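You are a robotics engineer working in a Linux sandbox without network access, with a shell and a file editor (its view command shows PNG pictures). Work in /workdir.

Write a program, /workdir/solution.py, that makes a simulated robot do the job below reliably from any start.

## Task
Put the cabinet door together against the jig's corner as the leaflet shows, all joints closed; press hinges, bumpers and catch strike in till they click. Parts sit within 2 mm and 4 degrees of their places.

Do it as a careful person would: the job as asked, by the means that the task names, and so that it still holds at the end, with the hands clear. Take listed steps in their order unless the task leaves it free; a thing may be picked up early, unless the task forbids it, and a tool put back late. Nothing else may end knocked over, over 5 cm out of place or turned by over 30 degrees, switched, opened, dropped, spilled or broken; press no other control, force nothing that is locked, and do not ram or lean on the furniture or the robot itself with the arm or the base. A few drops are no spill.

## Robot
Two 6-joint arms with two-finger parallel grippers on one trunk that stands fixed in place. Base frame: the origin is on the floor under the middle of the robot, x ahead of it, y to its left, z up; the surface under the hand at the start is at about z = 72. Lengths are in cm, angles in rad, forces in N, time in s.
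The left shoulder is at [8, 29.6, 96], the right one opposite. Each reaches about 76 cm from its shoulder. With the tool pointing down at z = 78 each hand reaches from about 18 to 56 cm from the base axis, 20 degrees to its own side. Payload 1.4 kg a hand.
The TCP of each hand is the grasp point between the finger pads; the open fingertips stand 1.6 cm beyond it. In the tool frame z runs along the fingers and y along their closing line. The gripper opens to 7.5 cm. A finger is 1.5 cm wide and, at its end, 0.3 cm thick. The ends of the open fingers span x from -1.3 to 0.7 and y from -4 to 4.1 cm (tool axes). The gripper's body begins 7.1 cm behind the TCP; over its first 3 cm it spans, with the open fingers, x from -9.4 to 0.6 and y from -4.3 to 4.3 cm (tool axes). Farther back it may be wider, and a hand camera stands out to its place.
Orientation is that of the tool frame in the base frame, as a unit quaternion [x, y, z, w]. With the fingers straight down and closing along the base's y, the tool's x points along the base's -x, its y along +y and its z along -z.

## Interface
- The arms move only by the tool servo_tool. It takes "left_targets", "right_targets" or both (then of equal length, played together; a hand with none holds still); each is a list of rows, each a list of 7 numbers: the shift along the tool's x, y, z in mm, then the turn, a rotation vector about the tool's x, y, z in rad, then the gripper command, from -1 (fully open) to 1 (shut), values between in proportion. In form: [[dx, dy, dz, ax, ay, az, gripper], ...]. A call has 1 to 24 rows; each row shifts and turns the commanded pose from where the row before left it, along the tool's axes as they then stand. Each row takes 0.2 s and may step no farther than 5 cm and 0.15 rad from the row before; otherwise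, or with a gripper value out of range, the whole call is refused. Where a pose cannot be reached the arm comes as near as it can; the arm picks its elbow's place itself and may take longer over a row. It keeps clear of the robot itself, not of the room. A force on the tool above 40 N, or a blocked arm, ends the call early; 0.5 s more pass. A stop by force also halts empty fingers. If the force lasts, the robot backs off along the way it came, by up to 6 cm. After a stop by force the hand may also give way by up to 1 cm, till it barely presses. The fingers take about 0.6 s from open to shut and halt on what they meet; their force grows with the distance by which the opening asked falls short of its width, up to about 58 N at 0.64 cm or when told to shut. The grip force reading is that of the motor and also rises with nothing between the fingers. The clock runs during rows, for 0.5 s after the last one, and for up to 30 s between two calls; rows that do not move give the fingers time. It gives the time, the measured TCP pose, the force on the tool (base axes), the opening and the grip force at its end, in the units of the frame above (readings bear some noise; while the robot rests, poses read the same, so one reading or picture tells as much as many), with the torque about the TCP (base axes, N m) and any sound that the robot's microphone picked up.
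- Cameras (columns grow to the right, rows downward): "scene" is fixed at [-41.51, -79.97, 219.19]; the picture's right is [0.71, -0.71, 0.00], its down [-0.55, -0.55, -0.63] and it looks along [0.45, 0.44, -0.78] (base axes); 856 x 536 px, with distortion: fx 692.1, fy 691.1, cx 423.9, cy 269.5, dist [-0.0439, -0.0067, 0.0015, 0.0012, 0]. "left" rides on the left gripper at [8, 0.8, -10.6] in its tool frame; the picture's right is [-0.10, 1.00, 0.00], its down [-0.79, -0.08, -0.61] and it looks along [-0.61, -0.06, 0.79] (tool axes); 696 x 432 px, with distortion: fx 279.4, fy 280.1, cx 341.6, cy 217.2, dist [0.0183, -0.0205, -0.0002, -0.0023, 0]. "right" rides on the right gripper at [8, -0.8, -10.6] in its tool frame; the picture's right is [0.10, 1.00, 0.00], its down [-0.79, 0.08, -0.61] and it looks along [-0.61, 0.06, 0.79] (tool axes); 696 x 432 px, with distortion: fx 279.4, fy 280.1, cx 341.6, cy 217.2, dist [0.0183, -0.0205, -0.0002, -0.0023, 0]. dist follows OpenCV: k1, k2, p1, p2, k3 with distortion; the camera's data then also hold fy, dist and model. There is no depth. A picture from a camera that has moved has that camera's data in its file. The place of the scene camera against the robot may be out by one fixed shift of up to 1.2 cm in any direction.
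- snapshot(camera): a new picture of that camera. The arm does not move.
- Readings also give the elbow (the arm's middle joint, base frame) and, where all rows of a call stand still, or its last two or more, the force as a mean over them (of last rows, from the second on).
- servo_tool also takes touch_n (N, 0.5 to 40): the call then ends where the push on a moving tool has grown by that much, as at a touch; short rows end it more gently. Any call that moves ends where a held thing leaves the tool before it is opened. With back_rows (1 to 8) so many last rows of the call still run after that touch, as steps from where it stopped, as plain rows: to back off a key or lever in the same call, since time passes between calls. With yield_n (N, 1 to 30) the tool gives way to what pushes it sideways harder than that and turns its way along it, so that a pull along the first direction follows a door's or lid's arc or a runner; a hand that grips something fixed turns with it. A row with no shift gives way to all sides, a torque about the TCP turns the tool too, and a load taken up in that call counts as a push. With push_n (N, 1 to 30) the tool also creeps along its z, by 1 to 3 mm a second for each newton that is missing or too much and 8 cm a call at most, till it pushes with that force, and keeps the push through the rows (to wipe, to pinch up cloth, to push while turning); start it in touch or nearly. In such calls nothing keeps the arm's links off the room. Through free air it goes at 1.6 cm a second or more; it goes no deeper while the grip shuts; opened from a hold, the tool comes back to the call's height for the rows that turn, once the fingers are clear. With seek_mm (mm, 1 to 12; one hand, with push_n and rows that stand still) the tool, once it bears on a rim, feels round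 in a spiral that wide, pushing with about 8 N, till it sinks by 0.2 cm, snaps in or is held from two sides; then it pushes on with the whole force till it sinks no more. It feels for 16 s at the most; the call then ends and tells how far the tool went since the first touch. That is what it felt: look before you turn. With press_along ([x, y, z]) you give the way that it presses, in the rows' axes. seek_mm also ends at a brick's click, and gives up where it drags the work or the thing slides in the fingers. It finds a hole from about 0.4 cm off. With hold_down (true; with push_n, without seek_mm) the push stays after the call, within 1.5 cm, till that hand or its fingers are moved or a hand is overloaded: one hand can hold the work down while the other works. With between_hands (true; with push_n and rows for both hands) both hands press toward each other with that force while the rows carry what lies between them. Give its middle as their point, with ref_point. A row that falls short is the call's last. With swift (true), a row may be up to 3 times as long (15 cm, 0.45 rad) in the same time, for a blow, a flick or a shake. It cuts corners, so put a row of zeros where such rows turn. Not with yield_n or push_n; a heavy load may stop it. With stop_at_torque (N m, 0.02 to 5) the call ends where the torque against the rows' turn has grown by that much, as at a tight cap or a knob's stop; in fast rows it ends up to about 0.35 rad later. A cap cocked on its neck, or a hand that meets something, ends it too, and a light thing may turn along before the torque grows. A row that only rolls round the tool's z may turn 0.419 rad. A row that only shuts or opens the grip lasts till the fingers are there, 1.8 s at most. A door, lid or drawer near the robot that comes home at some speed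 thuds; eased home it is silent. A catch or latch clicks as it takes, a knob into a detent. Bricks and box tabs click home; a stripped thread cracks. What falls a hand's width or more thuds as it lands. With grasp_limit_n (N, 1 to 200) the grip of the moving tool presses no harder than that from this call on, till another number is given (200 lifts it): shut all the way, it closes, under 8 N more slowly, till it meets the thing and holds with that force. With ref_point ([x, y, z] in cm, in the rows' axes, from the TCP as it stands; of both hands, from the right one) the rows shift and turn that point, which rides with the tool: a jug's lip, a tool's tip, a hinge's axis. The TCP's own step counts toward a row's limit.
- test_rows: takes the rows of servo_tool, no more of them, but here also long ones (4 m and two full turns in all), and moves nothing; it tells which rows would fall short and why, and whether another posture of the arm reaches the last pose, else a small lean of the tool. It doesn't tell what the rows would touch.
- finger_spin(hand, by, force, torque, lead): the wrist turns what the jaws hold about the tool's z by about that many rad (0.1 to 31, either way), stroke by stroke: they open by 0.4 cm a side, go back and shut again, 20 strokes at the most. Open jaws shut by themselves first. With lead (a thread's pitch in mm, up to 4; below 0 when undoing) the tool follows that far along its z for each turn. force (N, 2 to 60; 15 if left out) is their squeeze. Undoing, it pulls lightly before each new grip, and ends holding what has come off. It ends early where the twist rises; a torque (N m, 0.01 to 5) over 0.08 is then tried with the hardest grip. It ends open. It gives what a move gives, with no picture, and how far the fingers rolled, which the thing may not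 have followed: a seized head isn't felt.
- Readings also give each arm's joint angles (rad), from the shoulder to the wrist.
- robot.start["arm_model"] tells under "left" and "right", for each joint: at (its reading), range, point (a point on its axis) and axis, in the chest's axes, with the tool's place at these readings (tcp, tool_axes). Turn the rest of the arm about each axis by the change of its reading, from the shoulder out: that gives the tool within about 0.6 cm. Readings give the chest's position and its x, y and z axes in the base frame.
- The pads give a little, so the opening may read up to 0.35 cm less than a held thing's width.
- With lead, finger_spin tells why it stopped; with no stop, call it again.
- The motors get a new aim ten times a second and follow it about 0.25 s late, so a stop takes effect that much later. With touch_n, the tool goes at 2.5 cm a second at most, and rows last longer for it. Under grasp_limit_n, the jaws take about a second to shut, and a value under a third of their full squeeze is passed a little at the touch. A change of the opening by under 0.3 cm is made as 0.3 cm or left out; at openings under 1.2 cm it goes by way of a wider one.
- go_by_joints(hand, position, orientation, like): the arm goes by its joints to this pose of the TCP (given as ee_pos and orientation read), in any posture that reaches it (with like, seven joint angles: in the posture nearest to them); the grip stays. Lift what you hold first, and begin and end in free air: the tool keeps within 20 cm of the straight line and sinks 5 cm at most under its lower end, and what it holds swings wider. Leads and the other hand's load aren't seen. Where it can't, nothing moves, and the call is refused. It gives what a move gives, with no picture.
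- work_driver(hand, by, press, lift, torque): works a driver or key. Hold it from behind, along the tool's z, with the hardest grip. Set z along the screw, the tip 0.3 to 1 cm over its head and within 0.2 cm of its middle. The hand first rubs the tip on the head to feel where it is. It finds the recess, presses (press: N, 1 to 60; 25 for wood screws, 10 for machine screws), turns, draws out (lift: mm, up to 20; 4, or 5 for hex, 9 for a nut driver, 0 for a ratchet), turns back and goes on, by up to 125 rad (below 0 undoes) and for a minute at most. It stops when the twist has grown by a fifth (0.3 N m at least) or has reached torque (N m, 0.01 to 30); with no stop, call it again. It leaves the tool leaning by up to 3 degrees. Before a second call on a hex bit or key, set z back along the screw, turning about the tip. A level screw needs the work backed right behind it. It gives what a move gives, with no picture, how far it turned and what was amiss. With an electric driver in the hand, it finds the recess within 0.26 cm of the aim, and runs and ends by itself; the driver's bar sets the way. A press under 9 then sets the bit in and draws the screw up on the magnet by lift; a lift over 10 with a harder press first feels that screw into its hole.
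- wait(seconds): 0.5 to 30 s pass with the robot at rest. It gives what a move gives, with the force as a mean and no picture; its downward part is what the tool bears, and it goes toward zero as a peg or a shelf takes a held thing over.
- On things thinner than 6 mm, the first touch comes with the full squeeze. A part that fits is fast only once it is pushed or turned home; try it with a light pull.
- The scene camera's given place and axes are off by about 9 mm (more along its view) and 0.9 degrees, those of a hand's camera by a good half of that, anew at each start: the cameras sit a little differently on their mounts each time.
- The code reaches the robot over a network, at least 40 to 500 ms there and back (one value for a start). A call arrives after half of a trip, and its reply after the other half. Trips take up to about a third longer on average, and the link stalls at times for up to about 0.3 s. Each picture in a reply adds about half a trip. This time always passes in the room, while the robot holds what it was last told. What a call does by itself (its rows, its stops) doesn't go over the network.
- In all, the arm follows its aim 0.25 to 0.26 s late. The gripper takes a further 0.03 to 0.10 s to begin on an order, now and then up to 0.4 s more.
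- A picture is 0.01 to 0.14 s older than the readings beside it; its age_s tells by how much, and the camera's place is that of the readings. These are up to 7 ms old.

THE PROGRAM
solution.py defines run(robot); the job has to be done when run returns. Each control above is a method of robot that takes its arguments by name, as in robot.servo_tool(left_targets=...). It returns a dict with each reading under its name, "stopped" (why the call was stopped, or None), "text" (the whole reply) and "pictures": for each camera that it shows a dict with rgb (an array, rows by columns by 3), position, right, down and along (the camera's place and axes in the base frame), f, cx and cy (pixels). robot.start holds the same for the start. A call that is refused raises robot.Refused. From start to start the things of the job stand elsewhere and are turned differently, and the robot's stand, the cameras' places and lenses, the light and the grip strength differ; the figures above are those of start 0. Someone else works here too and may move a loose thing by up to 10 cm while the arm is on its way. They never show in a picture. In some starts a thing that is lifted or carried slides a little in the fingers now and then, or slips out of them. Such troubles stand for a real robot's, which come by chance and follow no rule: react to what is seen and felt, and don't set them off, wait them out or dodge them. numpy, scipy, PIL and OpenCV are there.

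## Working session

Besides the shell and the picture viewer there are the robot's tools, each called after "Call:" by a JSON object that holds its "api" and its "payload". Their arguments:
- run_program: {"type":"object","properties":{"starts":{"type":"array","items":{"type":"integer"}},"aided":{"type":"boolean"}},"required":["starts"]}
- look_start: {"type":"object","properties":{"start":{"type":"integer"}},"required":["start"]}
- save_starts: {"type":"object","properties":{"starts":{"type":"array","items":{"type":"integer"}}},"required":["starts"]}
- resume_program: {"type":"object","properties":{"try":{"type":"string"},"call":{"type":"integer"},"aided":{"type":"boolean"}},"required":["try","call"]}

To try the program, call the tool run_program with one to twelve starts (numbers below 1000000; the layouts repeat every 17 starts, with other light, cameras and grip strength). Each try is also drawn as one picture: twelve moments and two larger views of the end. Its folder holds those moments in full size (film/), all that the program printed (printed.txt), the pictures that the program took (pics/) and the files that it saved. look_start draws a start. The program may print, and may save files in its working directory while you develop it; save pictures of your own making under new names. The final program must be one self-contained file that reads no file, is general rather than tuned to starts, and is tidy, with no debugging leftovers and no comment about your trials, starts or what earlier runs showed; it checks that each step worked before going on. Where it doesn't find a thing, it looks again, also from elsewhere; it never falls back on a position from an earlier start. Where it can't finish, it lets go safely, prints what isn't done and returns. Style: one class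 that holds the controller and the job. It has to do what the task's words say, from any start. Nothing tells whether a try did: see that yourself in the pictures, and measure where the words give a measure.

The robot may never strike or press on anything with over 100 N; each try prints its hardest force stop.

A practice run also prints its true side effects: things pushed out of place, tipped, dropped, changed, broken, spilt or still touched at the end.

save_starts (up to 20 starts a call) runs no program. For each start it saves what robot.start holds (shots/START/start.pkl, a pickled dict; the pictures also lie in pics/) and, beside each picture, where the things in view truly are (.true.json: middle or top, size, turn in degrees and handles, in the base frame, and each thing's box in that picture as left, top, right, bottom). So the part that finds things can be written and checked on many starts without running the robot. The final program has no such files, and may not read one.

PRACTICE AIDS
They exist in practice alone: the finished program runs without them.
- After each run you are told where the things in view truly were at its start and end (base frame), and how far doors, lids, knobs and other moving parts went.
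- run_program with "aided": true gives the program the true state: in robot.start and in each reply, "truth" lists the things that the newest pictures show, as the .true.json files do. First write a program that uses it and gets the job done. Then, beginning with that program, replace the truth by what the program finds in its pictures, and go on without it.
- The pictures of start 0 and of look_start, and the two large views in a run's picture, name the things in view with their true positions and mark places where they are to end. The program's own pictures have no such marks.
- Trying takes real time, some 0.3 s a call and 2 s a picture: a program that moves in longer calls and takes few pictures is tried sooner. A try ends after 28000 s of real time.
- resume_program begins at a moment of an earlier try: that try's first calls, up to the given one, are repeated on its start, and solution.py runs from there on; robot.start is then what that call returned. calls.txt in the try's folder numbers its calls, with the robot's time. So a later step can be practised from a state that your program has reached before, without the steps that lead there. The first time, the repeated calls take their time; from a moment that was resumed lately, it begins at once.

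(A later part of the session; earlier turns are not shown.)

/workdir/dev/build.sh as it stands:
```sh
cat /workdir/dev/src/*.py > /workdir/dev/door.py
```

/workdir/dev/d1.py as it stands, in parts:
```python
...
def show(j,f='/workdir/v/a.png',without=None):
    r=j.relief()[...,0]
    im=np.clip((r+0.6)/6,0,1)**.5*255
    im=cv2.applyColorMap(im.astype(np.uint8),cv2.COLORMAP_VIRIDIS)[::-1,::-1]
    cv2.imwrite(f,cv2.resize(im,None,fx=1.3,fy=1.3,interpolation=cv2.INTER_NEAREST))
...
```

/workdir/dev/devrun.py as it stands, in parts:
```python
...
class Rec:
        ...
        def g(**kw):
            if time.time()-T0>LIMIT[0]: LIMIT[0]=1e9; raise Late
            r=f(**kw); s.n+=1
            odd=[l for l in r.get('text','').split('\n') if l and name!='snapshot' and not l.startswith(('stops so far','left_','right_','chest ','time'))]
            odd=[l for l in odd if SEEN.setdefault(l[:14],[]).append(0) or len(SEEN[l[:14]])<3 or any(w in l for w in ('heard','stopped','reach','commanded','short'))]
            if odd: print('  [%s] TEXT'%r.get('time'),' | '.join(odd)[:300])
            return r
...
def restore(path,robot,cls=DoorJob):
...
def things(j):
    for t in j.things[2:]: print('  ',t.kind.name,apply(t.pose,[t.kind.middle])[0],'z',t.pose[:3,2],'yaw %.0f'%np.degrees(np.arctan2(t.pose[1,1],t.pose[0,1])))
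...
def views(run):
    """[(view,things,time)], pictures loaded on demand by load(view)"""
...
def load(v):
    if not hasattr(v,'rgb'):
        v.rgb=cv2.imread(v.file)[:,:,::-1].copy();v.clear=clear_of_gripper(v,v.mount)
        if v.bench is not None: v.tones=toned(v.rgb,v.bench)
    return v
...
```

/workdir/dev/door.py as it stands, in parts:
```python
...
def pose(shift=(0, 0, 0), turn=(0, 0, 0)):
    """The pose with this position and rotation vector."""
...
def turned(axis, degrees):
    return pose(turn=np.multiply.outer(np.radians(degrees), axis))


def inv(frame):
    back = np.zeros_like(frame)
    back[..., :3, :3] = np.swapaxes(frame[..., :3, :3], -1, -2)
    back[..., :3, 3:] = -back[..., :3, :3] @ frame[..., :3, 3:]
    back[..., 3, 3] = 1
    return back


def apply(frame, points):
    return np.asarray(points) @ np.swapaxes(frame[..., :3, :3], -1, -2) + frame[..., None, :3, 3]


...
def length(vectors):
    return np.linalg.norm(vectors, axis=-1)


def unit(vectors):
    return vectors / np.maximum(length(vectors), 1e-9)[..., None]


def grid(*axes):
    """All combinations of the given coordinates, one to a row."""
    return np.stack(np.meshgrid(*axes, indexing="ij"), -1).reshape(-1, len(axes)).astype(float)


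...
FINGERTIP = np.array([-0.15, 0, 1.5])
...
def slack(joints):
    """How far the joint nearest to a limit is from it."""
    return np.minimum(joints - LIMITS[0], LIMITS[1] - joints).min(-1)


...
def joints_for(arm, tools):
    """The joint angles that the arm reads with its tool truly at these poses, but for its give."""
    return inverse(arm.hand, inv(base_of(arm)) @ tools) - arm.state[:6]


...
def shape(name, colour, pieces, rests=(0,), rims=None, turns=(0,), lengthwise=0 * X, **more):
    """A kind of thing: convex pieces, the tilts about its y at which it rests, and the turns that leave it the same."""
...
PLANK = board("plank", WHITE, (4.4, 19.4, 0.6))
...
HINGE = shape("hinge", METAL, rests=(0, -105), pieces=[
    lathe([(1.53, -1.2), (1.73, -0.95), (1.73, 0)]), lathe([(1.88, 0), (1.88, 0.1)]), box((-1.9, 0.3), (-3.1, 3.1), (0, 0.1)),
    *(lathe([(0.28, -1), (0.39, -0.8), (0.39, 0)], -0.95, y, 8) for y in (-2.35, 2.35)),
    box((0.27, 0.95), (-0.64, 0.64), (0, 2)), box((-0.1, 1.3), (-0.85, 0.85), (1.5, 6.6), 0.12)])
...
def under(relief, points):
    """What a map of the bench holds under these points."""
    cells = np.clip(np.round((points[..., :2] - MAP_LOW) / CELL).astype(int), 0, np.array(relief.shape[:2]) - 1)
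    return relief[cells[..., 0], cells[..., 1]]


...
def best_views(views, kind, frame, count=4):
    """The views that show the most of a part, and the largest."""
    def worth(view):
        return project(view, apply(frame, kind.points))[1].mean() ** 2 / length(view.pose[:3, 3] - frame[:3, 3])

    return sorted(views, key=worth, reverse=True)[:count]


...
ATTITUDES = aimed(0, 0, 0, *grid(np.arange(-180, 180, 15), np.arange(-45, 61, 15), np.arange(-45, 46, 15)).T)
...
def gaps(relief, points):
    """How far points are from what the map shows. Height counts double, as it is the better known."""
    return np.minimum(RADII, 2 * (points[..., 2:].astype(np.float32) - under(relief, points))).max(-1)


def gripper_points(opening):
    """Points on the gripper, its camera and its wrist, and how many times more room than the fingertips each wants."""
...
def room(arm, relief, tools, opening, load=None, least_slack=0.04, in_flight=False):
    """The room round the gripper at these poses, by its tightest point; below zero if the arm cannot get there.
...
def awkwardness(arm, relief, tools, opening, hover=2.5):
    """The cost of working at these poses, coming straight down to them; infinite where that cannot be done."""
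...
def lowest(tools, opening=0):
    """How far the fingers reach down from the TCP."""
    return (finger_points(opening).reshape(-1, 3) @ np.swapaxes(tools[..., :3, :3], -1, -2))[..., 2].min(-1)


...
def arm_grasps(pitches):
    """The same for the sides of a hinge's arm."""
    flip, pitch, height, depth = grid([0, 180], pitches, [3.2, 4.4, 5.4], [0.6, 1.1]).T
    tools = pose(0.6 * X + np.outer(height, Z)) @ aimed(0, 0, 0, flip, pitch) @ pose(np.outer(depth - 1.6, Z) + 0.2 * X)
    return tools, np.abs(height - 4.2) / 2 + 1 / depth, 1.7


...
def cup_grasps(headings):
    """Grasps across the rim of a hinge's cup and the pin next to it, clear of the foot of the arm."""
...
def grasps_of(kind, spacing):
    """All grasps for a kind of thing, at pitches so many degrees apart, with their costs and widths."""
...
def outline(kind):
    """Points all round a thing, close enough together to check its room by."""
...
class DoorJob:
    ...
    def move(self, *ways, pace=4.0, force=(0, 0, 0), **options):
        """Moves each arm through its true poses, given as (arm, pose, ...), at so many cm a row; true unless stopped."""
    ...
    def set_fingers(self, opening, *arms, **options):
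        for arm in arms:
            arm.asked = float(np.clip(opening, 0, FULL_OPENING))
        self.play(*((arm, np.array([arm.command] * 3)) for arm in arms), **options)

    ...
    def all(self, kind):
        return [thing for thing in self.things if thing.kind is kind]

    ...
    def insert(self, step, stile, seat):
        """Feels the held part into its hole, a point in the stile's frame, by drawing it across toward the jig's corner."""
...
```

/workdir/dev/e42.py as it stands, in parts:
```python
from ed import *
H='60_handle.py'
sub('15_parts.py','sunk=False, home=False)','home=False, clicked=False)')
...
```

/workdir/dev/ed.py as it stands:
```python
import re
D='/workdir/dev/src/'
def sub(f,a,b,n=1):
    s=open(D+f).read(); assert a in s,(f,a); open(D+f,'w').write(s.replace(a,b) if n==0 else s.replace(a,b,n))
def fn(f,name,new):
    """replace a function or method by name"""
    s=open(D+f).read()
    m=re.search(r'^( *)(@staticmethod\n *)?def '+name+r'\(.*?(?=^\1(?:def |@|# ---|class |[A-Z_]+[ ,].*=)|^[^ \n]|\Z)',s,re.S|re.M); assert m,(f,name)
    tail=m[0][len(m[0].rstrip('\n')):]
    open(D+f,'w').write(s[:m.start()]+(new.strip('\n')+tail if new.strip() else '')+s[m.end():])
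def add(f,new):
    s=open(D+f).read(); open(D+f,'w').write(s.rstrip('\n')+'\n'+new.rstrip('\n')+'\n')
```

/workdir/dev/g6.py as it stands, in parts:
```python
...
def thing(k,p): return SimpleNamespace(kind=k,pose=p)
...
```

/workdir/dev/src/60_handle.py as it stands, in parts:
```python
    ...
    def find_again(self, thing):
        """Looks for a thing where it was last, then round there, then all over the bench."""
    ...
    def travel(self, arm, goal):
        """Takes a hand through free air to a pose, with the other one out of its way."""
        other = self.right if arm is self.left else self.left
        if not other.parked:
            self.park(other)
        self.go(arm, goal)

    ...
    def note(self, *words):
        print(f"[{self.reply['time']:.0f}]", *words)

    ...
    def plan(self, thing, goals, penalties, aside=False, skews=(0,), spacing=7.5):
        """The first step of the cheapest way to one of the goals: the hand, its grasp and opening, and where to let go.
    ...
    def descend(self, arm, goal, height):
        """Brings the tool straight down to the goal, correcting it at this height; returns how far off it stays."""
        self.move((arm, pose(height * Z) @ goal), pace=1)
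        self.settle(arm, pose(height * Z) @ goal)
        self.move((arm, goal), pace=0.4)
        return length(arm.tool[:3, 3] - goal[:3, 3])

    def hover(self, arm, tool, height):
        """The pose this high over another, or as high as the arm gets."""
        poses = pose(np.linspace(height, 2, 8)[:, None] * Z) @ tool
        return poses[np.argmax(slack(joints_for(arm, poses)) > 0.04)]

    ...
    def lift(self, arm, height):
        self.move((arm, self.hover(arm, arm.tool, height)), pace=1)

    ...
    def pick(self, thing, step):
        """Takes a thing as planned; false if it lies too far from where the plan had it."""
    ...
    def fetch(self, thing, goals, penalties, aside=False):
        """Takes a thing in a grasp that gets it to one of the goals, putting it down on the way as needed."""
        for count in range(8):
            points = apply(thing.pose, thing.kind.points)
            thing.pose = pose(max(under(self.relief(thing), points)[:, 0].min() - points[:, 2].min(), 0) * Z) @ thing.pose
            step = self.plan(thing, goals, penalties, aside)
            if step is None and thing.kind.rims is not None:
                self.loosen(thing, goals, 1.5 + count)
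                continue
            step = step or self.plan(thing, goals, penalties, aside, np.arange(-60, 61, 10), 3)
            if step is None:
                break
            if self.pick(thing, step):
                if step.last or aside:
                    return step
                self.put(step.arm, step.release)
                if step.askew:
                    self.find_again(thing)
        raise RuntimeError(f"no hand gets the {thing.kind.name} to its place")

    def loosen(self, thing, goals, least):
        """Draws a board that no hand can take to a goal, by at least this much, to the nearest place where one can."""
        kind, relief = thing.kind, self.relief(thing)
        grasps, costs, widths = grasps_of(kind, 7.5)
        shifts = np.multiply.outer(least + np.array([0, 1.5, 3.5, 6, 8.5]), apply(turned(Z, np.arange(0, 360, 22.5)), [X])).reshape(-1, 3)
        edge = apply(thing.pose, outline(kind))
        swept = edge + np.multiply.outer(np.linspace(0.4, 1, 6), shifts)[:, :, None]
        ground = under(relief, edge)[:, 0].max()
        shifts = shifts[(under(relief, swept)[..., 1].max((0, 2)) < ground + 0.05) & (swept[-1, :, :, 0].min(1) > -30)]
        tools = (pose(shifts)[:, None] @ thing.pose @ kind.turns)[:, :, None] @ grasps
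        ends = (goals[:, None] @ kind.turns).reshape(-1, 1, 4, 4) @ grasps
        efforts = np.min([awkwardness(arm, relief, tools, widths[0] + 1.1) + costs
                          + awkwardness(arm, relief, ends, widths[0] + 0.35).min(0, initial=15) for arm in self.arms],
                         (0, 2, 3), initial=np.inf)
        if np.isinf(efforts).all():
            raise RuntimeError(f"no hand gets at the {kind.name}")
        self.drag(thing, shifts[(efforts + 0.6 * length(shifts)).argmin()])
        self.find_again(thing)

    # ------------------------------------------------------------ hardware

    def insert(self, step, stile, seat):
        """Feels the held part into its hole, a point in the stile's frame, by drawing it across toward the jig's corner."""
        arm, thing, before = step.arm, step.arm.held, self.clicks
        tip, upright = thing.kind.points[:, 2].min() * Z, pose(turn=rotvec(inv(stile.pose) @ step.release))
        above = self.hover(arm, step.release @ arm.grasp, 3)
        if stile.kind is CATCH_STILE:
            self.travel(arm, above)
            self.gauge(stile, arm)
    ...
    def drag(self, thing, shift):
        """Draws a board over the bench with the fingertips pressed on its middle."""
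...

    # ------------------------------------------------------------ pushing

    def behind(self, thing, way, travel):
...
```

```bash
cd /workdir/dev; sed -i 's/r=room(arm,relief,path,arm.opening,load,0);/r=room(arm,relief,path,arm.opening,load,0,True);/; s/if bad.max()>0.1 or dt>4/if bad.max()>0.25 or dt>4/' p6.py; (timeout 570 python3 p6.py 0 3 5 > /tmp/a.txt 2>&1 & timeout 570 python3 p6.py 14 16 12 > /tmp/b.txt 2>&1; wait); cut -c1-170 /tmp/a.txt | grep -v -e static -e fingertips| head -100; grep -e layout -e cpu -e FAIL -e ROUTE -e Error /tmp/b.txt | cut -c1-170
```

```text
layout 0 (46.4, 23.8) real
  [0] plan hinge stile l 2.9 = 1.1+0.7+1.1+0.0 GOAL [ -7.5 -15.4   1.6] 1.0 z [ 0.  0. -1.] [-0. -0. -1.] cam -0.0 -0.0 w 5.5 1.9 
  [129] plan rail l 3.9 = 1.1+0.7+2.1+0.0 GOAL [-13.3  -3.5   1. ] 1.0 z [ 0.  0. -1.] [ 0.  0. -1.] cam -0.0 -0.0 w 5.0 1.9 
  [129] plan rail l 4.0 = 1.1+0.7+2.1+0.0 GOAL [-13.3  -3.5   1. ] 1.0 z [ 0. -0. -1.] [ 0.  0. -1.] cam -0.0 -0.0 w 5.0 1.9 
  [129] plan rail l 3.9 = 1.1+0.7+2.1+0.0 GOAL [-13.3  -3.5   1. ] 1.0 z [ 0.  0. -1.] [ 0.  0. -1.] cam -0.0 -0.0 w 5.0 1.9 
  [230] plan plank r 4.3 = 1.2+1.5+1.7+0.0 GOAL [ -9.  -16.6   0.9] 1.0 z [ 0.12  0.02 -0.99] [ 0.    0.13 -0.99] cam -0.1 -0.1 w 4.4 1.9 
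  [230] plan plank r 4.9 = 1.1+2.0+1.8+0.0 GOAL [ -9.  -16.6   0.9] 1.0 z [ 0.12  0.02 -0.99] [ 0.    0.13 -0.99] cam -0.1 -0.1 w 4.4 1.1 
  [230] plan plank r 7.0 = 1.2+4.3+1.5+0.0 GOAL [ -9.  -16.6   0.9] 1.0 z [-0.14  0.03 -0.99] [-0.   -0.13 -0.99] cam 0.1 0.1 w 4.4 1.9 
  [230] plan plank r 4.3 = 1.2+1.5+1.7+0.0 GOAL [ -9.  -16.6   0.9] 1.0 z [ 0.12  0.02 -0.99] [ 0.    0.13 -0.99] cam -0.1 -0.1 w 4.4 1.9 
  [335] plan plank r 4.7 = 1.1+1.4+2.2+0.0 GOAL [-13.  -16.6   0.9] 1.0 z [-0.01  0.02 -1.  ] [ 0.  0. -1.] cam 0.0 -0.0 w 4.4 1.1 
  [335] plan plank r 7.3 = 1.2+4.3+1.8+0.0 GOAL [-13.  -16.6   0.9] 1.0 z [-0.14  0.03 -0.99] [-0.   -0.13 -0.99] cam 0.1 0.1 w 4.4 1.9 
  [335] plan plank r 4.7 = 1.1+1.4+2.2+0.0 GOAL [-13.  -16.6   0.9] 1.0 z [-0.01  0.02 -1.  ] [ 0.  0. -1.] cam 0.0 -0.0 w 4.4 1.1 
  [437] plan plank r 7.5 = 1.2+4.3+2.0+0.0 GOAL [-16.2 -16.9   0.9] 1.0 z [-0.14  0.03 -0.99] [-0.   -0.13 -0.99] cam 0.1 0.1 w 4.4 1.9 
  [558] plan rail l 14.3 = 1.1+0.7+1.1+11.3 stage [-11.5  25.1   0.3] 1.0 z [ 0. -0. -1.] [-0.  0. -1.] cam -0.0 -0.0 w 5.0 1.9 
  [598] plan rail l 3.3 = 1.1+0.9+1.3+0.0 GOAL [-13.2 -27.2   1. ] 1.0 z [-0.13  0.22 -0.97] [-0.26  0.   -0.97] cam 0.3 0.3 w 5.0 2.8 
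   DRAG [0.574 1.386 0.   ]
  [770] plan catch stile l 5.5 = 2.2+0.9+2.4+0.0 GOAL [-21.8 -15.3   1. ] 1.0 z [ 0.26 -0.   -0.97] [-0.   -0.26 -0.97] cam -0.3 -0.3 w 5.5 1.1 
  [883] plan hinge r 40.8 = 7.7+4.1+1.7+27.3 stage [ -6.5 -55.4   1.3] -0.3 z [ 0.26 -0.51 -0.82] [ 0.61 -0.21 -0.77] cam -0.5 -0.6 w 1.25 1.9 
  [883] plan hinge r 32.3 = 1.9+1.8+1.3+27.2 stage [-16.5 -55.4   1.3] -0.3 z [ 0.16 -0.04 -0.99] [-0.   -0.13 -0.99] cam -0.1 -0.1 w 1.7 1.9 
  [883] plan hinge r 32.3 = 1.9+1.8+1.3+27.2 stage [-16.5 -55.4   1.3] -0.3 z [ 0.16 -0.04 -0.99] [-0.   -0.13 -0.99] cam -0.1 -0.1 w 1.7 1.9 
  [918] plan hinge r 19.2 = 2.4+1.8+2.8+12.3 stage [ -9.  -25.5   3.1] 1.0 z [-0.   -0.61 -0.79] [ 0.    0.92 -0.38] cam 0.6 -0.9 w 1.7 1.1 
  [959] plan hinge l 4.2 = 1.7+1.0+1.5+0.0 GOAL [-2.2 -6.   1.9] 1.0 z [-0.   -0.13 -0.99] [ 0.13  0.   -0.99] cam -0.1 -0.1 w 1.7 2.8 
  [1015] plan hinge r 40.8 = 8.4+2.2+2.9+27.4 stage [-16.5 -55.4   1.3] -0.3 z [ 0.41  0.58 -0.71] [ 0.35  0.61 -0.71] cam -0.7 -0.7 w 1.7 1.9 
  [1056] plan hinge r 19.4 = 2.5+1.8+2.8+12.4 stage [ -9.  -25.5   3.1] 1.0 z [-0.3  -0.53 -0.79] [ 0.    0.92 -0.38] cam 0.6 -0.9 w 1.7 1.1 
  [1094] plan hinge l 4.3 = 1.7+1.0+1.5+0.0 GOAL [ -2.2 -22.    1.9] 1.0 z [-0.   -0.13 -0.99] [ 0.13  0.   -0.99] cam -0.1 -0.1 w 1.7 2.8 
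  [1150] plan catch strike r 4.4 = 1.2+0.5+2.7+0.0 GOAL [-21.2 -14.    2.3] 1.0 z [-0.06 -0.25 -0.97] [-0.22  0.13 -0.97] cam 0.3 0.3 w 1.8 1.1 
  [1212] plan bumper l inf = inf+2.7+inf+0.0 GOAL [-21.2  -2.5   1.9] 1.0 z [-0.83 -0.56  0.  ] [-0.  0.  1.] cam 0.0 0.0 w 1.4 0.6 
  [1212] plan bumper l inf = inf+2.7+inf+0.0 GOAL [-21.2  -2.5   1.9] 1.0 z [-0.69 -0.72  0.  ] [-0.  0.  1.] cam 0.0 0.0 w 1.4 0.6 
  [1212] plan bumper r 36.5 = 2.0+0.0+1.7+32.7 stage [ -9.  -20.9   1.9] 0.0 z [ 0.11  0.07 -0.99] [ 0.13  0.   -0.99] cam -0.1 -0.1 w 1.4 1.9 
  [1253] plan bumper l 24.0 = 13.3+2.3+8.4+0.0 GOAL [-21.2  -2.5   2.3] 1.0 z [ 0.71 -0.   -0.71] [-0.35 -0.61 -0.71] cam -0.7 0.7 w 1.4 1.1 
  [1319] plan bumper r 32.7 = 3.8+0.2+1.4+27.3 stage [ -6.5 -43.9   0.1] 0.0 z [ 0.18  0.19 -0.97] [ 0.    0.26 -0.97] cam -0.3 -0.3 w 1.4 1.1 
  [1362] plan bumper r 19.3 = 2.1+2.1+15.1+0.0 GOAL [-21.2 -25.5   2.3] 1.0 z [ 0.    0.61 -0.79] [-0.4   0.69 -0.61] cam 0.6 -0.8 w 1.4 1.1 
cpu 182 calls 671 t 1547
layout 3 (61.4, 18.8) real
  [0] plan bumper r 30.6 = 1.6+0.0+1.2+27.9 stage [-24.  -55.4   0.1] 0.0 z [ 0. -0. -1.] [-0. -0. -1.] cam -0.0 -0.0 w 1.4 1.9 
  [43] plan hinge stile l 3.7 = 1.1+1.4+1.2+0.0 GOAL [ -7.5 -15.4   1.6] 1.0 z [ 0.5   0.01 -0.87] [-0.   -0.5  -0.87] cam -0.5 -0.5 w 5.5 1.1 
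  [219] plan rail l 4.0 = 1.1+0.8+2.1+0.0 GOAL [-13.3  -3.5   1. ] 1.0 z [ 0.13 -0.01 -0.99] [ 0.13  0.   -0.99] cam -0.1 -0.1 w 5.0 1.9 
  [219] plan rail l 4.7 = 1.2+1.4+2.1+0.0 GOAL [-13.3  -3.5   1. ] 1.0 z [ 0.48 -0.13 -0.87] [ 0.5   0.   -0.87] cam -0.5 -0.5 w 5.0 1.9 
  [219] plan rail l 4.0 = 1.1+0.8+2.1+0.0 GOAL [-13.3  -3.5   1. ] 1.0 z [ 0.13 -0.01 -0.99] [ 0.13  0.   -0.99] cam -0.1 -0.1 w 5.0 1.9 
  [312] plan plank r 5.1 = 1.1+2.9+1.1+0.0 GOAL [ -9.  -16.6   0.9] 1.0 z [ 0.49 -0.01 -0.87] [ 0.    0.5  -0.87] cam -0.5 -0.5 w 4.4 1.9 
  [312] plan plank r 5.1 = 1.1+2.9+1.1+0.0 GOAL [ -9.  -16.6   0.9] 1.0 z [ 0.49  0.02 -0.87] [ 0.    0.5  -0.87] cam -0.5 -0.5 w 4.4 1.1 
  [312] plan plank r 5.6 = 1.1+3.4+1.2+0.0 GOAL [ -9.  -16.6   0.9] 1.0 z [ 0.41 -0.01 -0.91] [ 0.    0.5  -0.87] cam -0.4 -0.5 w 4.4 1.9 
  [312] plan plank r 5.6 = 1.1+3.4+1.2+0.0 GOAL [ -9.  -16.6   0.9] 1.0 z [ 0.41 -0.01 -0.91] [ 0.    0.5  -0.87] cam -0.4 -0.5 w 4.4 1.9 
  [405] plan plank r 4.0 = 1.1+1.8+1.1+0.0 GOAL [-13.  -16.6   0.9] 1.0 z [ 0.25  0.   -0.97] [ 0.    0.26 -0.97] cam -0.2 -0.3 w 4.4 1.9 
  [405] plan plank r 4.0 = 1.1+1.8+1.1+0.0 GOAL [-13.  -16.6   0.9] 1.0 z [ 0.24  0.01 -0.97] [ 0.    0.26 -0.97] cam -0.2 -0.3 w 4.4 1.9 
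  [405] plan plank r 4.0 = 1.1+1.8+1.1+0.0 GOAL [-13.  -16.6   0.9] 1.0 z [ 0.25  0.   -0.97] [ 0.    0.26 -0.97] cam -0.2 -0.3 w 4.4 1.9 
  [493] plan plank r 6.9 = 1.5+4.3+1.1+0.0 GOAL [-16.2 -16.9   0.9] 1.0 z [ 0.12  0.01 -0.99] [ 0.    0.13 -0.99] cam -0.1 -0.1 w 4.4 1.9 
  [602] plan rail l 15.7 = 1.2+1.4+1.1+12.1 stage [-24.  -18.6   1. ] 1.0 z [ 0.48 -0.13 -0.87] [-0.   -0.5  -0.87] cam -0.5 -0.5 w 5.0 1.9 
  [647] plan rail r 4.1 = 1.2+1.7+1.1+0.0 GOAL [-13.2 -27.2   1. ] 1.0 z [-0.    0.13 -0.99] [ 0.13 -0.   -0.99] cam -0.1 -0.1 w 5.0 1.9 
  [775] plan catch stile l 3.9 = 1.1+1.6+1.1+0.0 GOAL [-21.8 -15.3   1. ] 1.0 z [ 0.  0. -1.] [-0. -0. -1.] cam -0.0 -0.0 w 5.5 1.9 
  [896] plan hinge r 34.9 = 5.0+2.3+1.7+25.9 stage [-16.5 -39.3   0.6] 1.0 z [ 0.7   0.01 -0.72] [ 0.    0.87 -0.5 ] cam -0.7 0.9 w 1.7 2.8 
  [896] plan hinge r 34.9 = 5.0+2.3+1.7+25.9 stage [-16.5 -39.3   0.6] 1.0 z [ 0.7   0.01 -0.72] [ 0.    0.87 -0.5 ] cam -0.7 0.9 w 1.7 2.8 
  [938] plan hinge l 17.2 = 7.8+2.2+7.3+0.0 GOAL [-2.2 -6.   1.9] 1.0 z [ 0.   -0.71 -0.71] [ 0.71  0.   -0.71] cam -0.7 -0.7 w 1.7 2.8 
  [997] plan hinge r 58.5 = 14.6+2.3+5.6+36.0 stage [-21.5  11.3   1.3] -0.3 z [ 0.67 -0.04 -0.74] [ 0.35  0.61 -0.71] cam -0.7 -0.7 w 1.7 4.2 SKEW -50
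  [1065] plan hinge r 27.3 = 6.7+1.8+2.1+16.8 stage [-16.5 -48.5   0.6] 1.0 z [ 0.35  0.61 -0.71] [ 0.    0.87 -0.5 ] cam -0.7 0.9 w 1.7 2.8 
  [1111] plan hinge r 8.5 = 3.3+1.0+4.2+0.0 GOAL [ -2.2 -22.    1.9] 1.0 z [-0.   -0.5  -0.87] [ 0.5   0.   -0.87] cam -0.5 -0.5 w 1.7 2.8 
  [1160] plan catch strike r 22.9 = 11.4+0.2+11.3+0.0 GOAL [-21.2 -14.    2.3] 1.0 z [ 0.7   0.06 -0.71] [ 0.18  0.68 -0.71] cam -0.7 -0.7 w 1.8 1.1 
  [1213] plan bumper l inf = inf+2.7+inf+0.0 GOAL [-21.2  -2.5   1.9] 1.0 z [-0. -1.  0.] [-0.  0.  1.] cam 0.0 0.0 w 1.4 0.6 
  [1213] plan bumper l inf = inf+2.7+inf+0.0 GOAL [-21.2  -2.5   1.9] 1.0 z [ 0.95 -0.32  0.  ] [-0.  0.  1.] cam 0.0 0.0 w 1.4 0.6 
  [1213] plan bumper r 31.4 = 2.2+0.0+1.2+28.0 stage [-14.  -18.6   1.9] 0.0 z [ 0.    0.13 -0.99] [ 0.11  0.07 -0.99] cam -0.1 -0.1 w 1.4 1.1 
  [1256] plan bumper l 20.0 = 2.8+2.1+15.1+0.0 GOAL [-21.2  -2.5   2.3] 1.0 z [ 0.53  0.3  -0.79] [-0.21 -0.77 -0.61] cam 0.6 -0.8 w 1.4 1.1 
  [1323] plan bumper r 32.8 = 3.0+0.2+1.6+28.1 stage [-14.  -18.6   1.9] 0.0 z [ 0.25 -0.08 -0.97] [ 0.13 -0.22 -0.97] cam -0.3 -0.3 w 1.4 1.9 
  [1372] plan bumper r 20.1 = 2.8+2.1+15.1+0.0 GOAL [-21.2 -25.5   2.3] 1.0 z [-0.3   0.53 -0.79] [-0.    0.79 -0.61] cam 0.6 -0.8 w 1.4 1.1 
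cpu 216 calls 674 t 1578
layout 5 (46.4, 28.8) real
layout 14 (51.4, 23.8) real
cpu 161 calls 612 t 1380
layout 16 (51.4, 23.8) real
cpu 220 calls 666 t 1503
layout 12 (51.4, 23.8) real
  [1010] FAILED RuntimeError('no hand gets the hinge to its place')
  [1026] FAILED RuntimeError('no hand gets the hinge to its place')
  [1037] FAILED RuntimeError('no hand gets the hinge to its place')
  [1047] FAILED RuntimeError('no hand gets the hinge to its place')
  [1058] FAILED RuntimeError('no hand gets the hinge to its place')
  [1069] FAILED RuntimeError('no hand gets the hinge to its place')
FAIL no hand gets the hinge to its place
cpu 181 calls 461 t 1069
```

```bash
cd /workdir/dev; cat d1.py; cat d4.py; grep -A40 'layout 12' /tmp/b.txt | grep -e hinge | cut -c1-190; python3 - <<'EOF'
import sys; sys.path.insert(0,'/workdir/dev')
from devrun import *
j=restore('/workdir/runs/040_start63/ck_cal.pkl',None); things(j); print(j.wall, j.things[1].pose[:3,3])
import pickle
print(pickle.load(open('lay.pkl','rb'))[12])
EOF
ls /workdir/runs/040_start63/pics | head -40
```

```text
from devrun import *
import sys
def show(j,f='/workdir/v/a.png',without=None):
    r=j.relief()[...,0]
    im=np.clip((r+0.6)/6,0,1)**.5*255
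    im=cv2.applyColorMap(im.astype(np.uint8),cv2.COLORMAP_VIRIDIS)[::-1,::-1]
    cv2.imwrite(f,cv2.resize(im,None,fx=1.3,fy=1.3,interpolation=cv2.INTER_NEAREST))
if __name__=='__main__':
  for run,ck_ in (('037_start39','b4'),('037_start45','b4')):
    j=restore(f'/workdir/runs/{run}/ck_{ck_}.pkl',None)
    t=[t for t in j.all(PLANK) if not t.home][0]
    print(t.pose)
    kind=t.kind;grasps,costs,widths=grasps_of(kind,7.5)
    relief,around=j.relief(t),j.relief()
    tools=(t.pose@kind.turns)[:,None]@grasps
    print('level',np.abs(tools[...,2,1]).min())
    for arm in j.arms:
        for rel,sp in ((relief,0),(around,.6),(around,1.1),(around,1.9)):
            r=room(arm,rel,tools,4.4+sp); print(arm.hand,sp,r.max(),(r>0.1).sum())
    show(j,f'/workdir/v/{run[-2:]}.png')
  cv2.imwrite('/workdir/v/a.png',np.vstack([cv2.imread(f'/workdir/v/{n}.png') for n in (39,45)]))
from devrun import *
from d1 import show
j=restore('/workdir/runs/040_start63/ck_x.pkl',None)
t=[t for t in j.all(HINGE) if not t.home][0]
print(t.pose, j.wall)
relief,around=j.relief(t),j.relief()
grasps,costs,widths=grasps_of(HINGE,3)
tools=t.pose@grasps
for w in np.unique(widths):
  m=(widths==w)&(np.abs(tools[:,2,1])<.3)
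  for arm in j.arms:
    s=slack(joints_for(arm,tools[m]))
    print(w,arm.hand,m.sum(),'reach',(s>.04).sum())
    for name,rel,sp in (('rel',relief,0),('ar',around,.6),('ar',around,1.1),('ar',around,1.9)):
        r=room(arm,rel,tools[m],w+sp); print('   ',name,sp,r.max(),(r>0.1).sum(), np.isfinite(awkwardness(arm,rel,tools[m],w+sp)).sum())
show(j)
  [40] plan hinge stile l 3.6 = 1.1+1.4+1.1+0.0 GOAL [ -7.5 -15.4   1.6] 1.0 z [ 0.  0. -1.] [-0. -0. -1.] cam -0.0 -0.0 w 5.5 1.9 
  [867] plan hinge r 35.0 = 4.8+1.8+1.1+27.3 stage [-14.  -55.4   1.3] -0.3 z [ 0.12 -0.35 -0.93] [ 0.   -0.31 -0.95] cam 0.4 0.3 w 1.7 3.1 SKEW 20
  [919] plan hinge r 19.2 = 2.4+1.8+2.8+12.2 stage [-11.5 -25.5   3.1] 1.0 z [-0.   -0.61 -0.79] [ 0.    0.92 -0.38] cam 0.6 -0.9 w 1.7 1.1 
  [954] plan hinge l 4.2 = 1.7+1.0+1.5+0.0 GOAL [-2.2 -6.   1.9] 1.0 z [-0.   -0.13 -0.99] [ 0.13  0.   -0.99] cam -0.1 -0.1 w 1.7 2.8 
  [1010] FAILED RuntimeError('no hand gets the hinge to its place')
  [1026] FAILED RuntimeError('no hand gets the hinge to its place')
  [1037] FAILED RuntimeError('no hand gets the hinge to its place')
  [1047] FAILED RuntimeError('no hand gets the hinge to its place')
  [1058] FAILED RuntimeError('no hand gets the hinge to its place')
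  [1069] FAILED RuntimeError('no hand gets the hinge to its place')
FAIL no hand gets the hinge to its place
   hinge stile [-8.16 15.01  0.35] z [0. 0. 1.] yaw -179
   catch stile [-14.81   5.61   0.35] z [0. 0. 1.] yaw 179
   rail [-20.12  23.17   0.35] z [0. 0. 1.] yaw -91
   rail [ 1.59 24.03  0.35] z [0. 0. 1.] yaw -106
   plank [-16.91 -55.63   0.65] z [ 0.08 -0.01  1.  ] yaw -11
   plank [-17.27 -43.76   0.82] z [ 0.02 -0.02  1.  ] yaw -174
   plank [ -9.38 -35.75   0.6 ] z [ 0.1  -0.01  0.99] yaw -3
   block [  5.86 -44.39   0.15] z [0. 0. 1.] yaw 89
   hinge [ 10.42 -53.73   0.56] z [-0.07  0.95 -0.32] yaw 4
   hinge [  8.71 -35.87   0.78] z [-0.49  0.84 -0.23] yaw 30
   bumper [ -1.27 -33.19   0.03] z [ 1.   -0.02  0.  ] yaw -91
   bumper [ -1.29 -54.25   0.19] z [-0.27  0.96  0.  ] yaw 16
   catch strike [ -7.5  -17.98   1.1 ] z [0. 0. 1.] yaw 91
20.75 [  2.48 -12.66  -0.6 ]
[('catch stile', array([-14.45,   5.65,   0.3 ]), -1.0, 0), ('catch strike', array([ -7.05, -17.85,   0.9 ]), 123.0, 0), ('hinge', array([  9.15, -35.75,   0.7 ]), -149.0, 103), ('hinge', array([ 10.65, -53.85,   0.5 ]), -175.0, 105), ('plank', array([-16.95, -43.65,   0.6 ]), 6.0, 0), ('plank', array([-16.55, -55.55,   0.3 ]), -11.0, 4), ('plank', array([ -8.95, -35.65,   0.6 ]), -3.0, 5), ('rail', array([-19.85,  23.35,   0.3 ]), 89.0, 0), ('rail', array([ 2.05, 24.25,  0.3 ]), 74.0, 0), ('hinge stile', array([-7.85, 15.15,  0.3 ]), 1.0, 0), ('bumper', array([ -0.95, -54.15,   0.1 ]), -73.0, 90), ('bumper', array([ -0.85, -33.05,   0.1 ]), 89.0, 90)]
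000_left.json
000_left.png
000_right.json
000_right.png
000_scene.json
000_scene.png
005_left.json
005_left.png
007_right.json
007_right.png
011_left.json
011_left.png
013_right.json
013_right.png
018_left.json
018_left.png
020_right.json
020_right.png
024_left.json
024_left.png
026_right.json
026_right.png
030_left.json
030_left.png
032_right.json
032_right.png
036_left.json
036_left.png
038_right.json
038_right.png
042_left.json
042_left.png
044_right.json
044_right.png
048_left.json
048_left.png
050_right.json
050_right.png
054_left.json
054_left.png
```

```bash
cd /workdir/dev; python3 - <<'EOF'
import sys; sys.path.insert(0,'/workdir/dev')
from devrun import *
from d1 import show
j=restore('/workdir/runs/040_start63/ck_cal.pkl',None)
show(j)
im=cv2.imread('/workdir/v/a.png'); im=im[:460,-900:]
vs=views('040_start63')
t=j.all(HINGE)[1]
best=[v for v in vs if v.bench is not None and v.time>1490][-3:]
if not best: best=best_views([load(v) for v in vs[26:40] if v.bench is not None],HINGE,t.pose,2)
p=[cv2.imread(v.file) for v in best[:2]]
row=np.hstack(p); im=cv2.copyMakeBorder(im,0,0,0,row.shape[1]-im.shape[1],0) if row.shape[1]>im.shape[1] else im[:,:row.shape[1]]
cv2.imwrite('/workdir/v/a.png',np.vstack([im,row]))
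EOF
```

```text
(no output)
```

View /workdir/v/a.png

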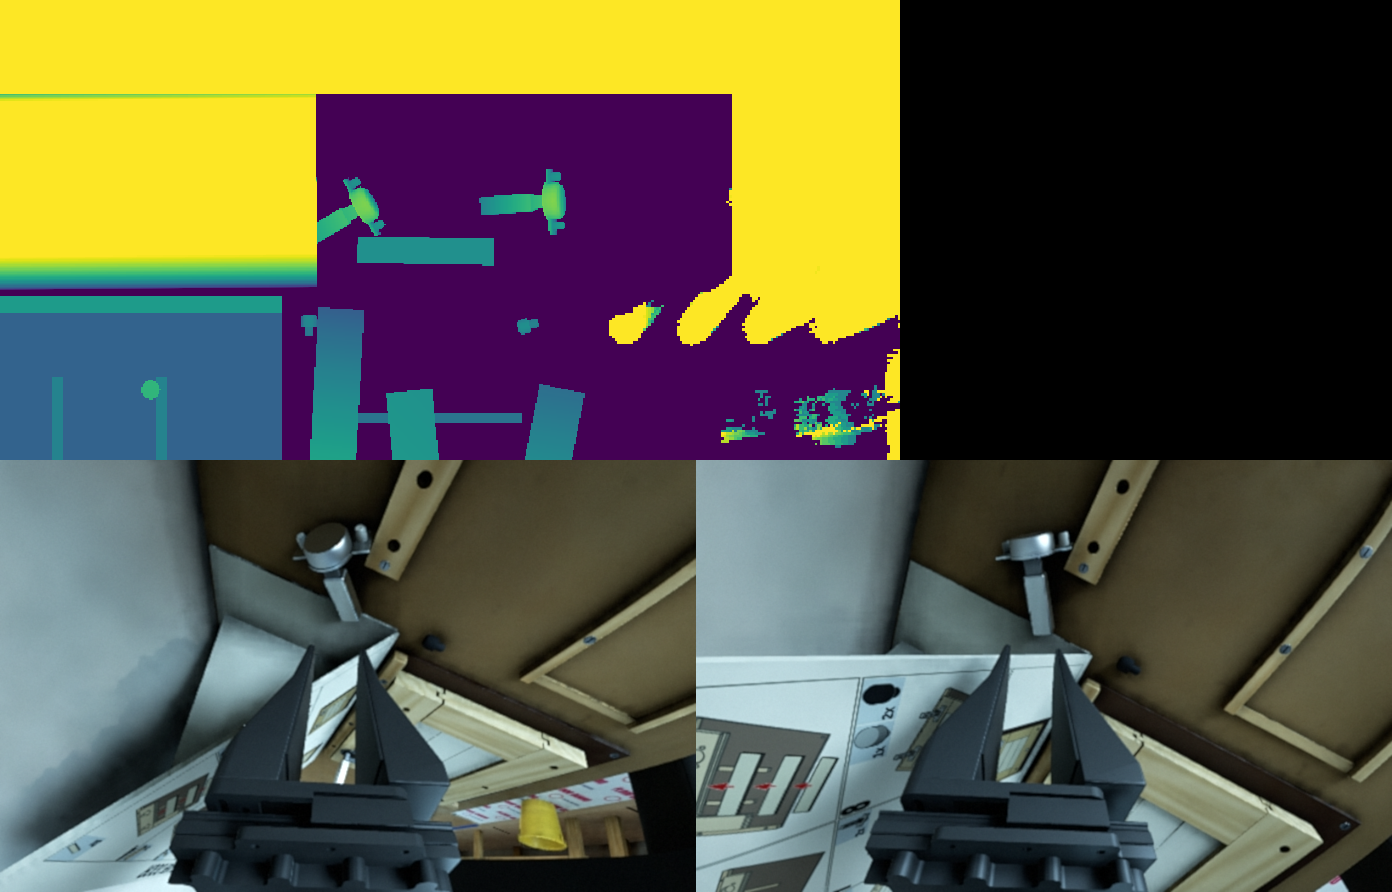

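```bash
cd /workdir/dev; cat > d5.py <<'EOF'
from devrun import *
for ckn in ('cal','x'):
  j=restore(f'/workdir/runs/040_start63/ck_{ckn}.pkl',None)
  t=[t for t in j.all(HINGE) if t.pose[1,3]>-42 and t.pose[1,3]<-30][0]
  for o in j.all(PLANK): o.pose=pose([-11,-14,.9])
  print(ckn,t.pose[:3,3],t.pose[:3,2],t.pose[:3,1])
  relief,around=j.relief(t),j.relief()
  for name,(grasps,costs,w) in dict(arm=arm_grasps(np.arange(-165,166,3)),cup=cup_grasps(np.arange(-90,91,3))).items():
    for skew in ((0,-20,-40,20,40,60) if name=='arm' else (0,)):
      pivot = pose(apply(t.pose, [4.4 * Z])[0]); tools=pivot@turned(Z,skew)@inv(pivot)@t.pose@grasps
      arm=j.right
      m=(np.abs(tools[:,2,1])<.5)&(slack(joints_for(arm,tools))>.04)
      for sp in (0.6,1.1,1.9,2.8,4):
        r=np.minimum(room(arm,around,tools[m],w+sp),room(arm,relief,tools[m],w))
        if not len(r): continue
        b=r.argmax(); p,wants=gripper_points(w+sp); g=gaps(around,apply(tools[m][b],p))/wants
        print(name,skew,sp,m.sum(),'room %.2f n %d'%(r.max(),(r>.1).sum()),'z',tools[m][b][:3,2],'y',tools[m][b][:3,1],'limit',p[g.argmin()],apply(tools[m][b],p)[g.argmin()], 'awk',awkwardness(arm,around,tools[m],w+sp).min().round(1)) if r.max()>-0.3 else 0
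EOF
python3 d5.py
```

```text
cal [ 10.04 -38.13   1.42] [-0.49  0.84 -0.23] [ 0.86  0.5  -0.03]
cup 0 1.1 397 room 0.00 n 0 z [ 0.65  0.17 -0.74] y [-0.49  0.84 -0.23] limit [-0.9   1.18  1.6 ] [  8.7  -38.26   1.1 ] awk inf
cup 0 1.9 397 room 0.03 n 0 z [ 0.65  0.17 -0.74] y [-0.49  0.84 -0.23] limit [0.57 2.04 0.3 ] [  6.88 -38.35   0.91] awk inf
cup 0 2.8 397 room 0.00 n 0 z [ 0.61  0.15 -0.78] y [-0.49  0.84 -0.23] limit [-0.9   2.16  1.6 ] [  8.51 -37.26   0.89] awk inf
cup 0 4 397 room -0.18 n 0 z [ 0.65  0.17 -0.74] y [-0.49  0.84 -0.23] limit [0.57 2.62 0.3 ] [  6.29 -38.04   0.81] awk inf
x [ 10.3  -37.95   1.32] [-0.52  0.81 -0.26] [ 0.85  0.53 -0.04]
cup 0 1.1 415 room 0.00 n 0 z [ 0.65  0.17 -0.74] y [-0.52  0.81 -0.26] limit [0.57 1.18 1.6 ] [  8.14 -38.95   0.08] awk inf
cup 0 1.9 415 room 0.06 n 0 z [ 0.62  0.14 -0.77] y [-0.52  0.81 -0.26] limit [-10.7    2.15  -7.1 ] [  9.2  -32.9   13.14] awk inf
cup 0 2.8 415 room 0.00 n 0 z [ 0.62  0.14 -0.77] y [-0.52  0.81 -0.26] limit [-0.9   2.16  1.6 ] [  8.74 -37.15   0.75] awk inf
cup 0 4 415 room -0.27 n 0 z [ 0.65  0.17 -0.74] y [-0.52  0.81 -0.26] limit [0.57 2.9  1.6 ] [  7.57 -37.46  -0.74] awk inf
```

```bash
cd /workdir/dev; cat > e43.py <<'EOF'
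from ed import *
H='60_handle.py'
sub(H,'''            if step is None and thing.kind.rims is not None:
                self.loosen(thing, goals, 1.5 + count)
                continue
            step = step or self.plan(thing, goals, penalties, aside, np.arange(-60, 61, 10), 3)
            if step is None:
                break
            if self.pick(thing, step):
''','''            if step is None and thing.kind.rims is None:
                step = self.plan(thing, goals, penalties, aside, np.arange(-60, 61, 10), 3)
            if step is None:
                self.loosen(thing, goals, count + (3.5 if thing.kind is HINGE else 1.5))
            elif self.pick(thing, step):
''')
fn(H,'loosen','''
    def loosen(self, thing, goals, least):
        """Moves a thing that no hand can take to a goal, by at least this much, to the nearest place where one can."""
        kind, relief = thing.kind, self.relief(thing)
        grasps, costs, widths = grasps_of(kind, 7.5)
        shifts = np.multiply.outer(least + np.array([0, 1.5, 3.5, 6, 8.5]), apply(turned(Z, np.arange(0, 360, 22.5)), [X])).reshape(-1, 3)
        edge = apply(thing.pose, outline(kind))
        edge = edge[under(relief, edge)[:, 1] < edge[:, 2] + 0.5]
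        swept = edge + np.multiply.outer(np.linspace(0.4, 1, 6), shifts)[:, :, None]
        ground = under(relief, edge)[:, 0].max()
        shifts = shifts[(under(relief, swept)[..., 1].max((0, 2)) < ground + 0.05) & (swept[-1, :, :, 0].min(1) > -30)]
        tools, efforts = (thing.pose @ kind.turns)[:, None] @ grasps, []
        level = (np.abs(tools[..., 2, 1]) < 0.3) & (tools[..., 2, 2] < -0.4)
        for arm in self.arms:
            ends = awkwardness(arm, relief, (goals[:, None] @ kind.turns).reshape(-1, 1, 4, 4) @ grasps, widths[0] + 0.35)
            further = np.broadcast_to(costs + ends.min(0, initial=15), level.shape)[level]
            efforts.append(awkwardness(arm, relief, pose(shifts)[:, None] @ tools[level], widths[0] + 1.1) + further)
        efforts = np.min(efforts, (0, 2), initial=np.inf) + 0.6 * length(shifts)
        shifts = shifts[efforts.argsort()][:np.isfinite(efforts).sum()]
        self.note(" loosen", np.sort(efforts)[:6], shifts[:6, :2].round(1).tolist())
        if not len(shifts):
            raise RuntimeError(f"no hand gets at the {kind.name}")
        if kind.rims is None:
            self.shove(thing, shifts)
        else:
            self.drag(thing, shifts[0])
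        self.find_again(thing)
''')
sub(H,'''    # ------------------------------------------------------------ pushing
''','''    def shove(self, thing, shifts):
        """Pushes a piece of hardware over the bench with the shut fingertips, by the first of these shifts that a hand can."""
        relief, around = self.relief(thing), self.relief()
        floor = apply(thing.pose, thing.kind.points)[:, 2].min() + 0.5
        tools = pose(np.outer(floor - lowest(ATTITUDES), Z) + (thing.pose[:3, 3] - apply(ATTITUDES, [FINGERTIP])[:, 0]) * (X + Y)) @ ATTITUDES
        places = grid([1.5, 2.25, 3], [0, -1.9, 1.9] if thing.kind is HINGE else [0])
        for shift in shifts[:12]:
            way = unit(shift)
            starts = pose(places @ [-way, np.cross(Z, way)])[:, None] @ tools
            ends = pose(shift + np.outer(places[:, 0] - 0.5, way))[:, None] @ starts
            costs = np.array([awkwardness(arm, around, starts, 0) for arm in self.arms]) + length(places)[:, None]
            for arm, cost in zip(self.arms, costs):
                able = np.isfinite(cost)
                cost[able] += np.max([awkwardness(arm, relief, starts[able] + part * (ends - starts)[able], 0) for part in (0.3, 0.6, 1)], 0)
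            if np.isfinite(costs.min()):
                side, *best = np.unravel_index(costs.argmin(), costs.shape)
                arm, start, end = self.arms[side], starts[tuple(best)], ends[tuple(best)]
                self.note(" shove", arm.hand, shift, costs.min().round(1), places[best[0]], start[:3, 2], start[:3, 0])
                self.set_fingers(0, arm)
                self.travel(arm, self.hover(arm, start, 5))
                self.descend(arm, start, 1)
                self.move((arm, end), pace=0.3)
                self.move((arm, pose(-0.4 * way) @ arm.tool), pace=1)
                self.lift(arm, 5)
                thing.pose = pose(shift) @ thing.pose
                return
        raise RuntimeError(f"no hand gets at the {thing.kind.name}")

    # ------------------------------------------------------------ pushing
''')
EOF
python3 e43.py; sh build.sh; time timeout 570 python3 p6.py 12 2>&1 | grep -A30 'plan catch stile' | cut -c1-200
```

```text
  [765] plan catch stile l 5.1 = 2.1+1.7+1.3+0.0 GOAL [-21.8 -15.3   1. ] 1.0 z [ 0.13 -0.   -0.99] [-0.   -0.13 -0.99] cam -0.1 -0.1 w 5.5 1.1 
  [867] plan hinge r 35.0 = 4.8+1.8+1.1+27.3 stage [-14.  -55.4   1.3] -0.3 z [ 0.12 -0.35 -0.93] [ 0.   -0.31 -0.95] cam 0.4 0.3 w 1.7 3.1 SKEW 20
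  [919] plan hinge r 19.2 = 2.4+1.8+2.8+12.2 stage [-11.5 -25.5   3.1] 1.0 z [-0.   -0.61 -0.79] [ 0.    0.92 -0.38] cam 0.6 -0.9 w 1.7 1.1 
  [954] plan hinge l 4.2 = 1.7+1.0+1.5+0.0 GOAL [-2.2 -6.   1.9] 1.0 z [-0.   -0.13 -0.99] [ 0.13  0.   -0.99] cam -0.1 -0.1 w 1.7 2.8 
     static 27 N q3 1.40
  [995]  fingertips 0 [ 0.17  0.   -0.98] 1.6
     static 28 N q3 1.55
  [1010]  loosen [22.228 22.318 22.517 22.592 23.275 23.301] [[1.3, -3.2], [2.5, -2.5], [1.9, -4.6], [3.5, -3.5], [2.7, -6.5], [4.9, -4.9]]
  [1010]  shove right [ 1.339 -3.234  0.   ] 7.7 [ 2.25 -1.9 ] [ 0.25   0.067 -0.966] [-0.259  0.966 -0.   ]
  [1044] plan hinge r 42.4 = 8.4+4.1+1.9+28.0 stage [-14.  -55.4   1.3] -0.3 z [ 0.6   0.13 -0.79] [ 0.61 -0.21 -0.77] cam -0.6 -0.6 w 1.25 1.9 
  [1081] plan hinge r 20.0 = 2.4+1.8+2.8+13.0 stage [-11.5 -25.5   3.1] 1.0 z [-0.   -0.61 -0.79] [ 0.    0.92 -0.38] cam 0.6 -0.9 w 1.7 1.1 
  [1120] plan hinge l 4.9 = 1.9+1.0+2.0+0.0 GOAL [ -2.2 -22.    1.9] 1.0 z [-0.   -0.26 -0.97] [ 0.26  0.   -0.97] cam -0.3 -0.3 w 1.7 2.8 
     static 24 N q3 1.07
  [1162]  fingertips 0 [ 0.17  0.   -0.98] 1.5
     static 24 N q3 1.01
  [1176] plan catch strike l 3.2 = 1.3+0.5+1.4+0.0 GOAL [-21.2 -14.    2.3] 1.0 z [-0.   -0.13 -0.99] [-0.13 -0.03 -0.99] cam 0.1 0.1 w 1.8 1.1 
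  [1209]  fingertips 0 [ 0.13 -0.22 -0.97] 4.3
     static 35 N q3 2.28
  [1225] plan bumper l inf = inf+2.7+inf+0.0 GOAL [-21.2  -2.5   1.9] 1.0 z [ 1.   -0.02  0.  ] [-0.  0.  1.] cam 0.0 0.0 w 1.4 0.6 
  [1225] plan bumper l inf = inf+2.7+inf+0.0 GOAL [-21.2  -2.5   1.9] 1.0 z [-0.27  0.96  0.  ] [-0.  0.  1.] cam 0.0 0.0 w 1.4 0.6 
  [1225] plan bumper r 38.2 = 3.8+0.2+1.4+32.9 stage [-11.5 -20.9   1.9] 0.0 z [ 0.26 -0.   -0.97] [ 0.    0.26 -0.97] cam -0.3 -0.3 w 1.4 1.1 
  [1272] plan bumper l 24.2 = 13.5+2.3+8.4+0.0 GOAL [-21.2  -2.5   2.3] 1.0 z [ 0.   -0.71 -0.71] [-0.18 -0.68 -0.71] cam -0.7 0.7 w 1.4 0.6 
  [1325]  fingertips 0 [ 0.13  0.22 -0.97] 4.1
     static 49 N q3 2.48
  [1340] plan bumper r 21.3 = 4.1+2.1+15.1+0.0 GOAL [-21.2 -25.5   2.3] 1.0 z [ 0.17 -0.59 -0.79] [-0.21  0.77 -0.61] cam 0.6 -0.8 w 1.4 1.1 
  [1389]  fingertips 1 [-0.13  0.22 -0.97] 4.1
     static 34 N q3 1.93
cpu 195 calls 664 t 1529
real	3m17.666s
user	2m39.195s
sys	0m3.702s
```

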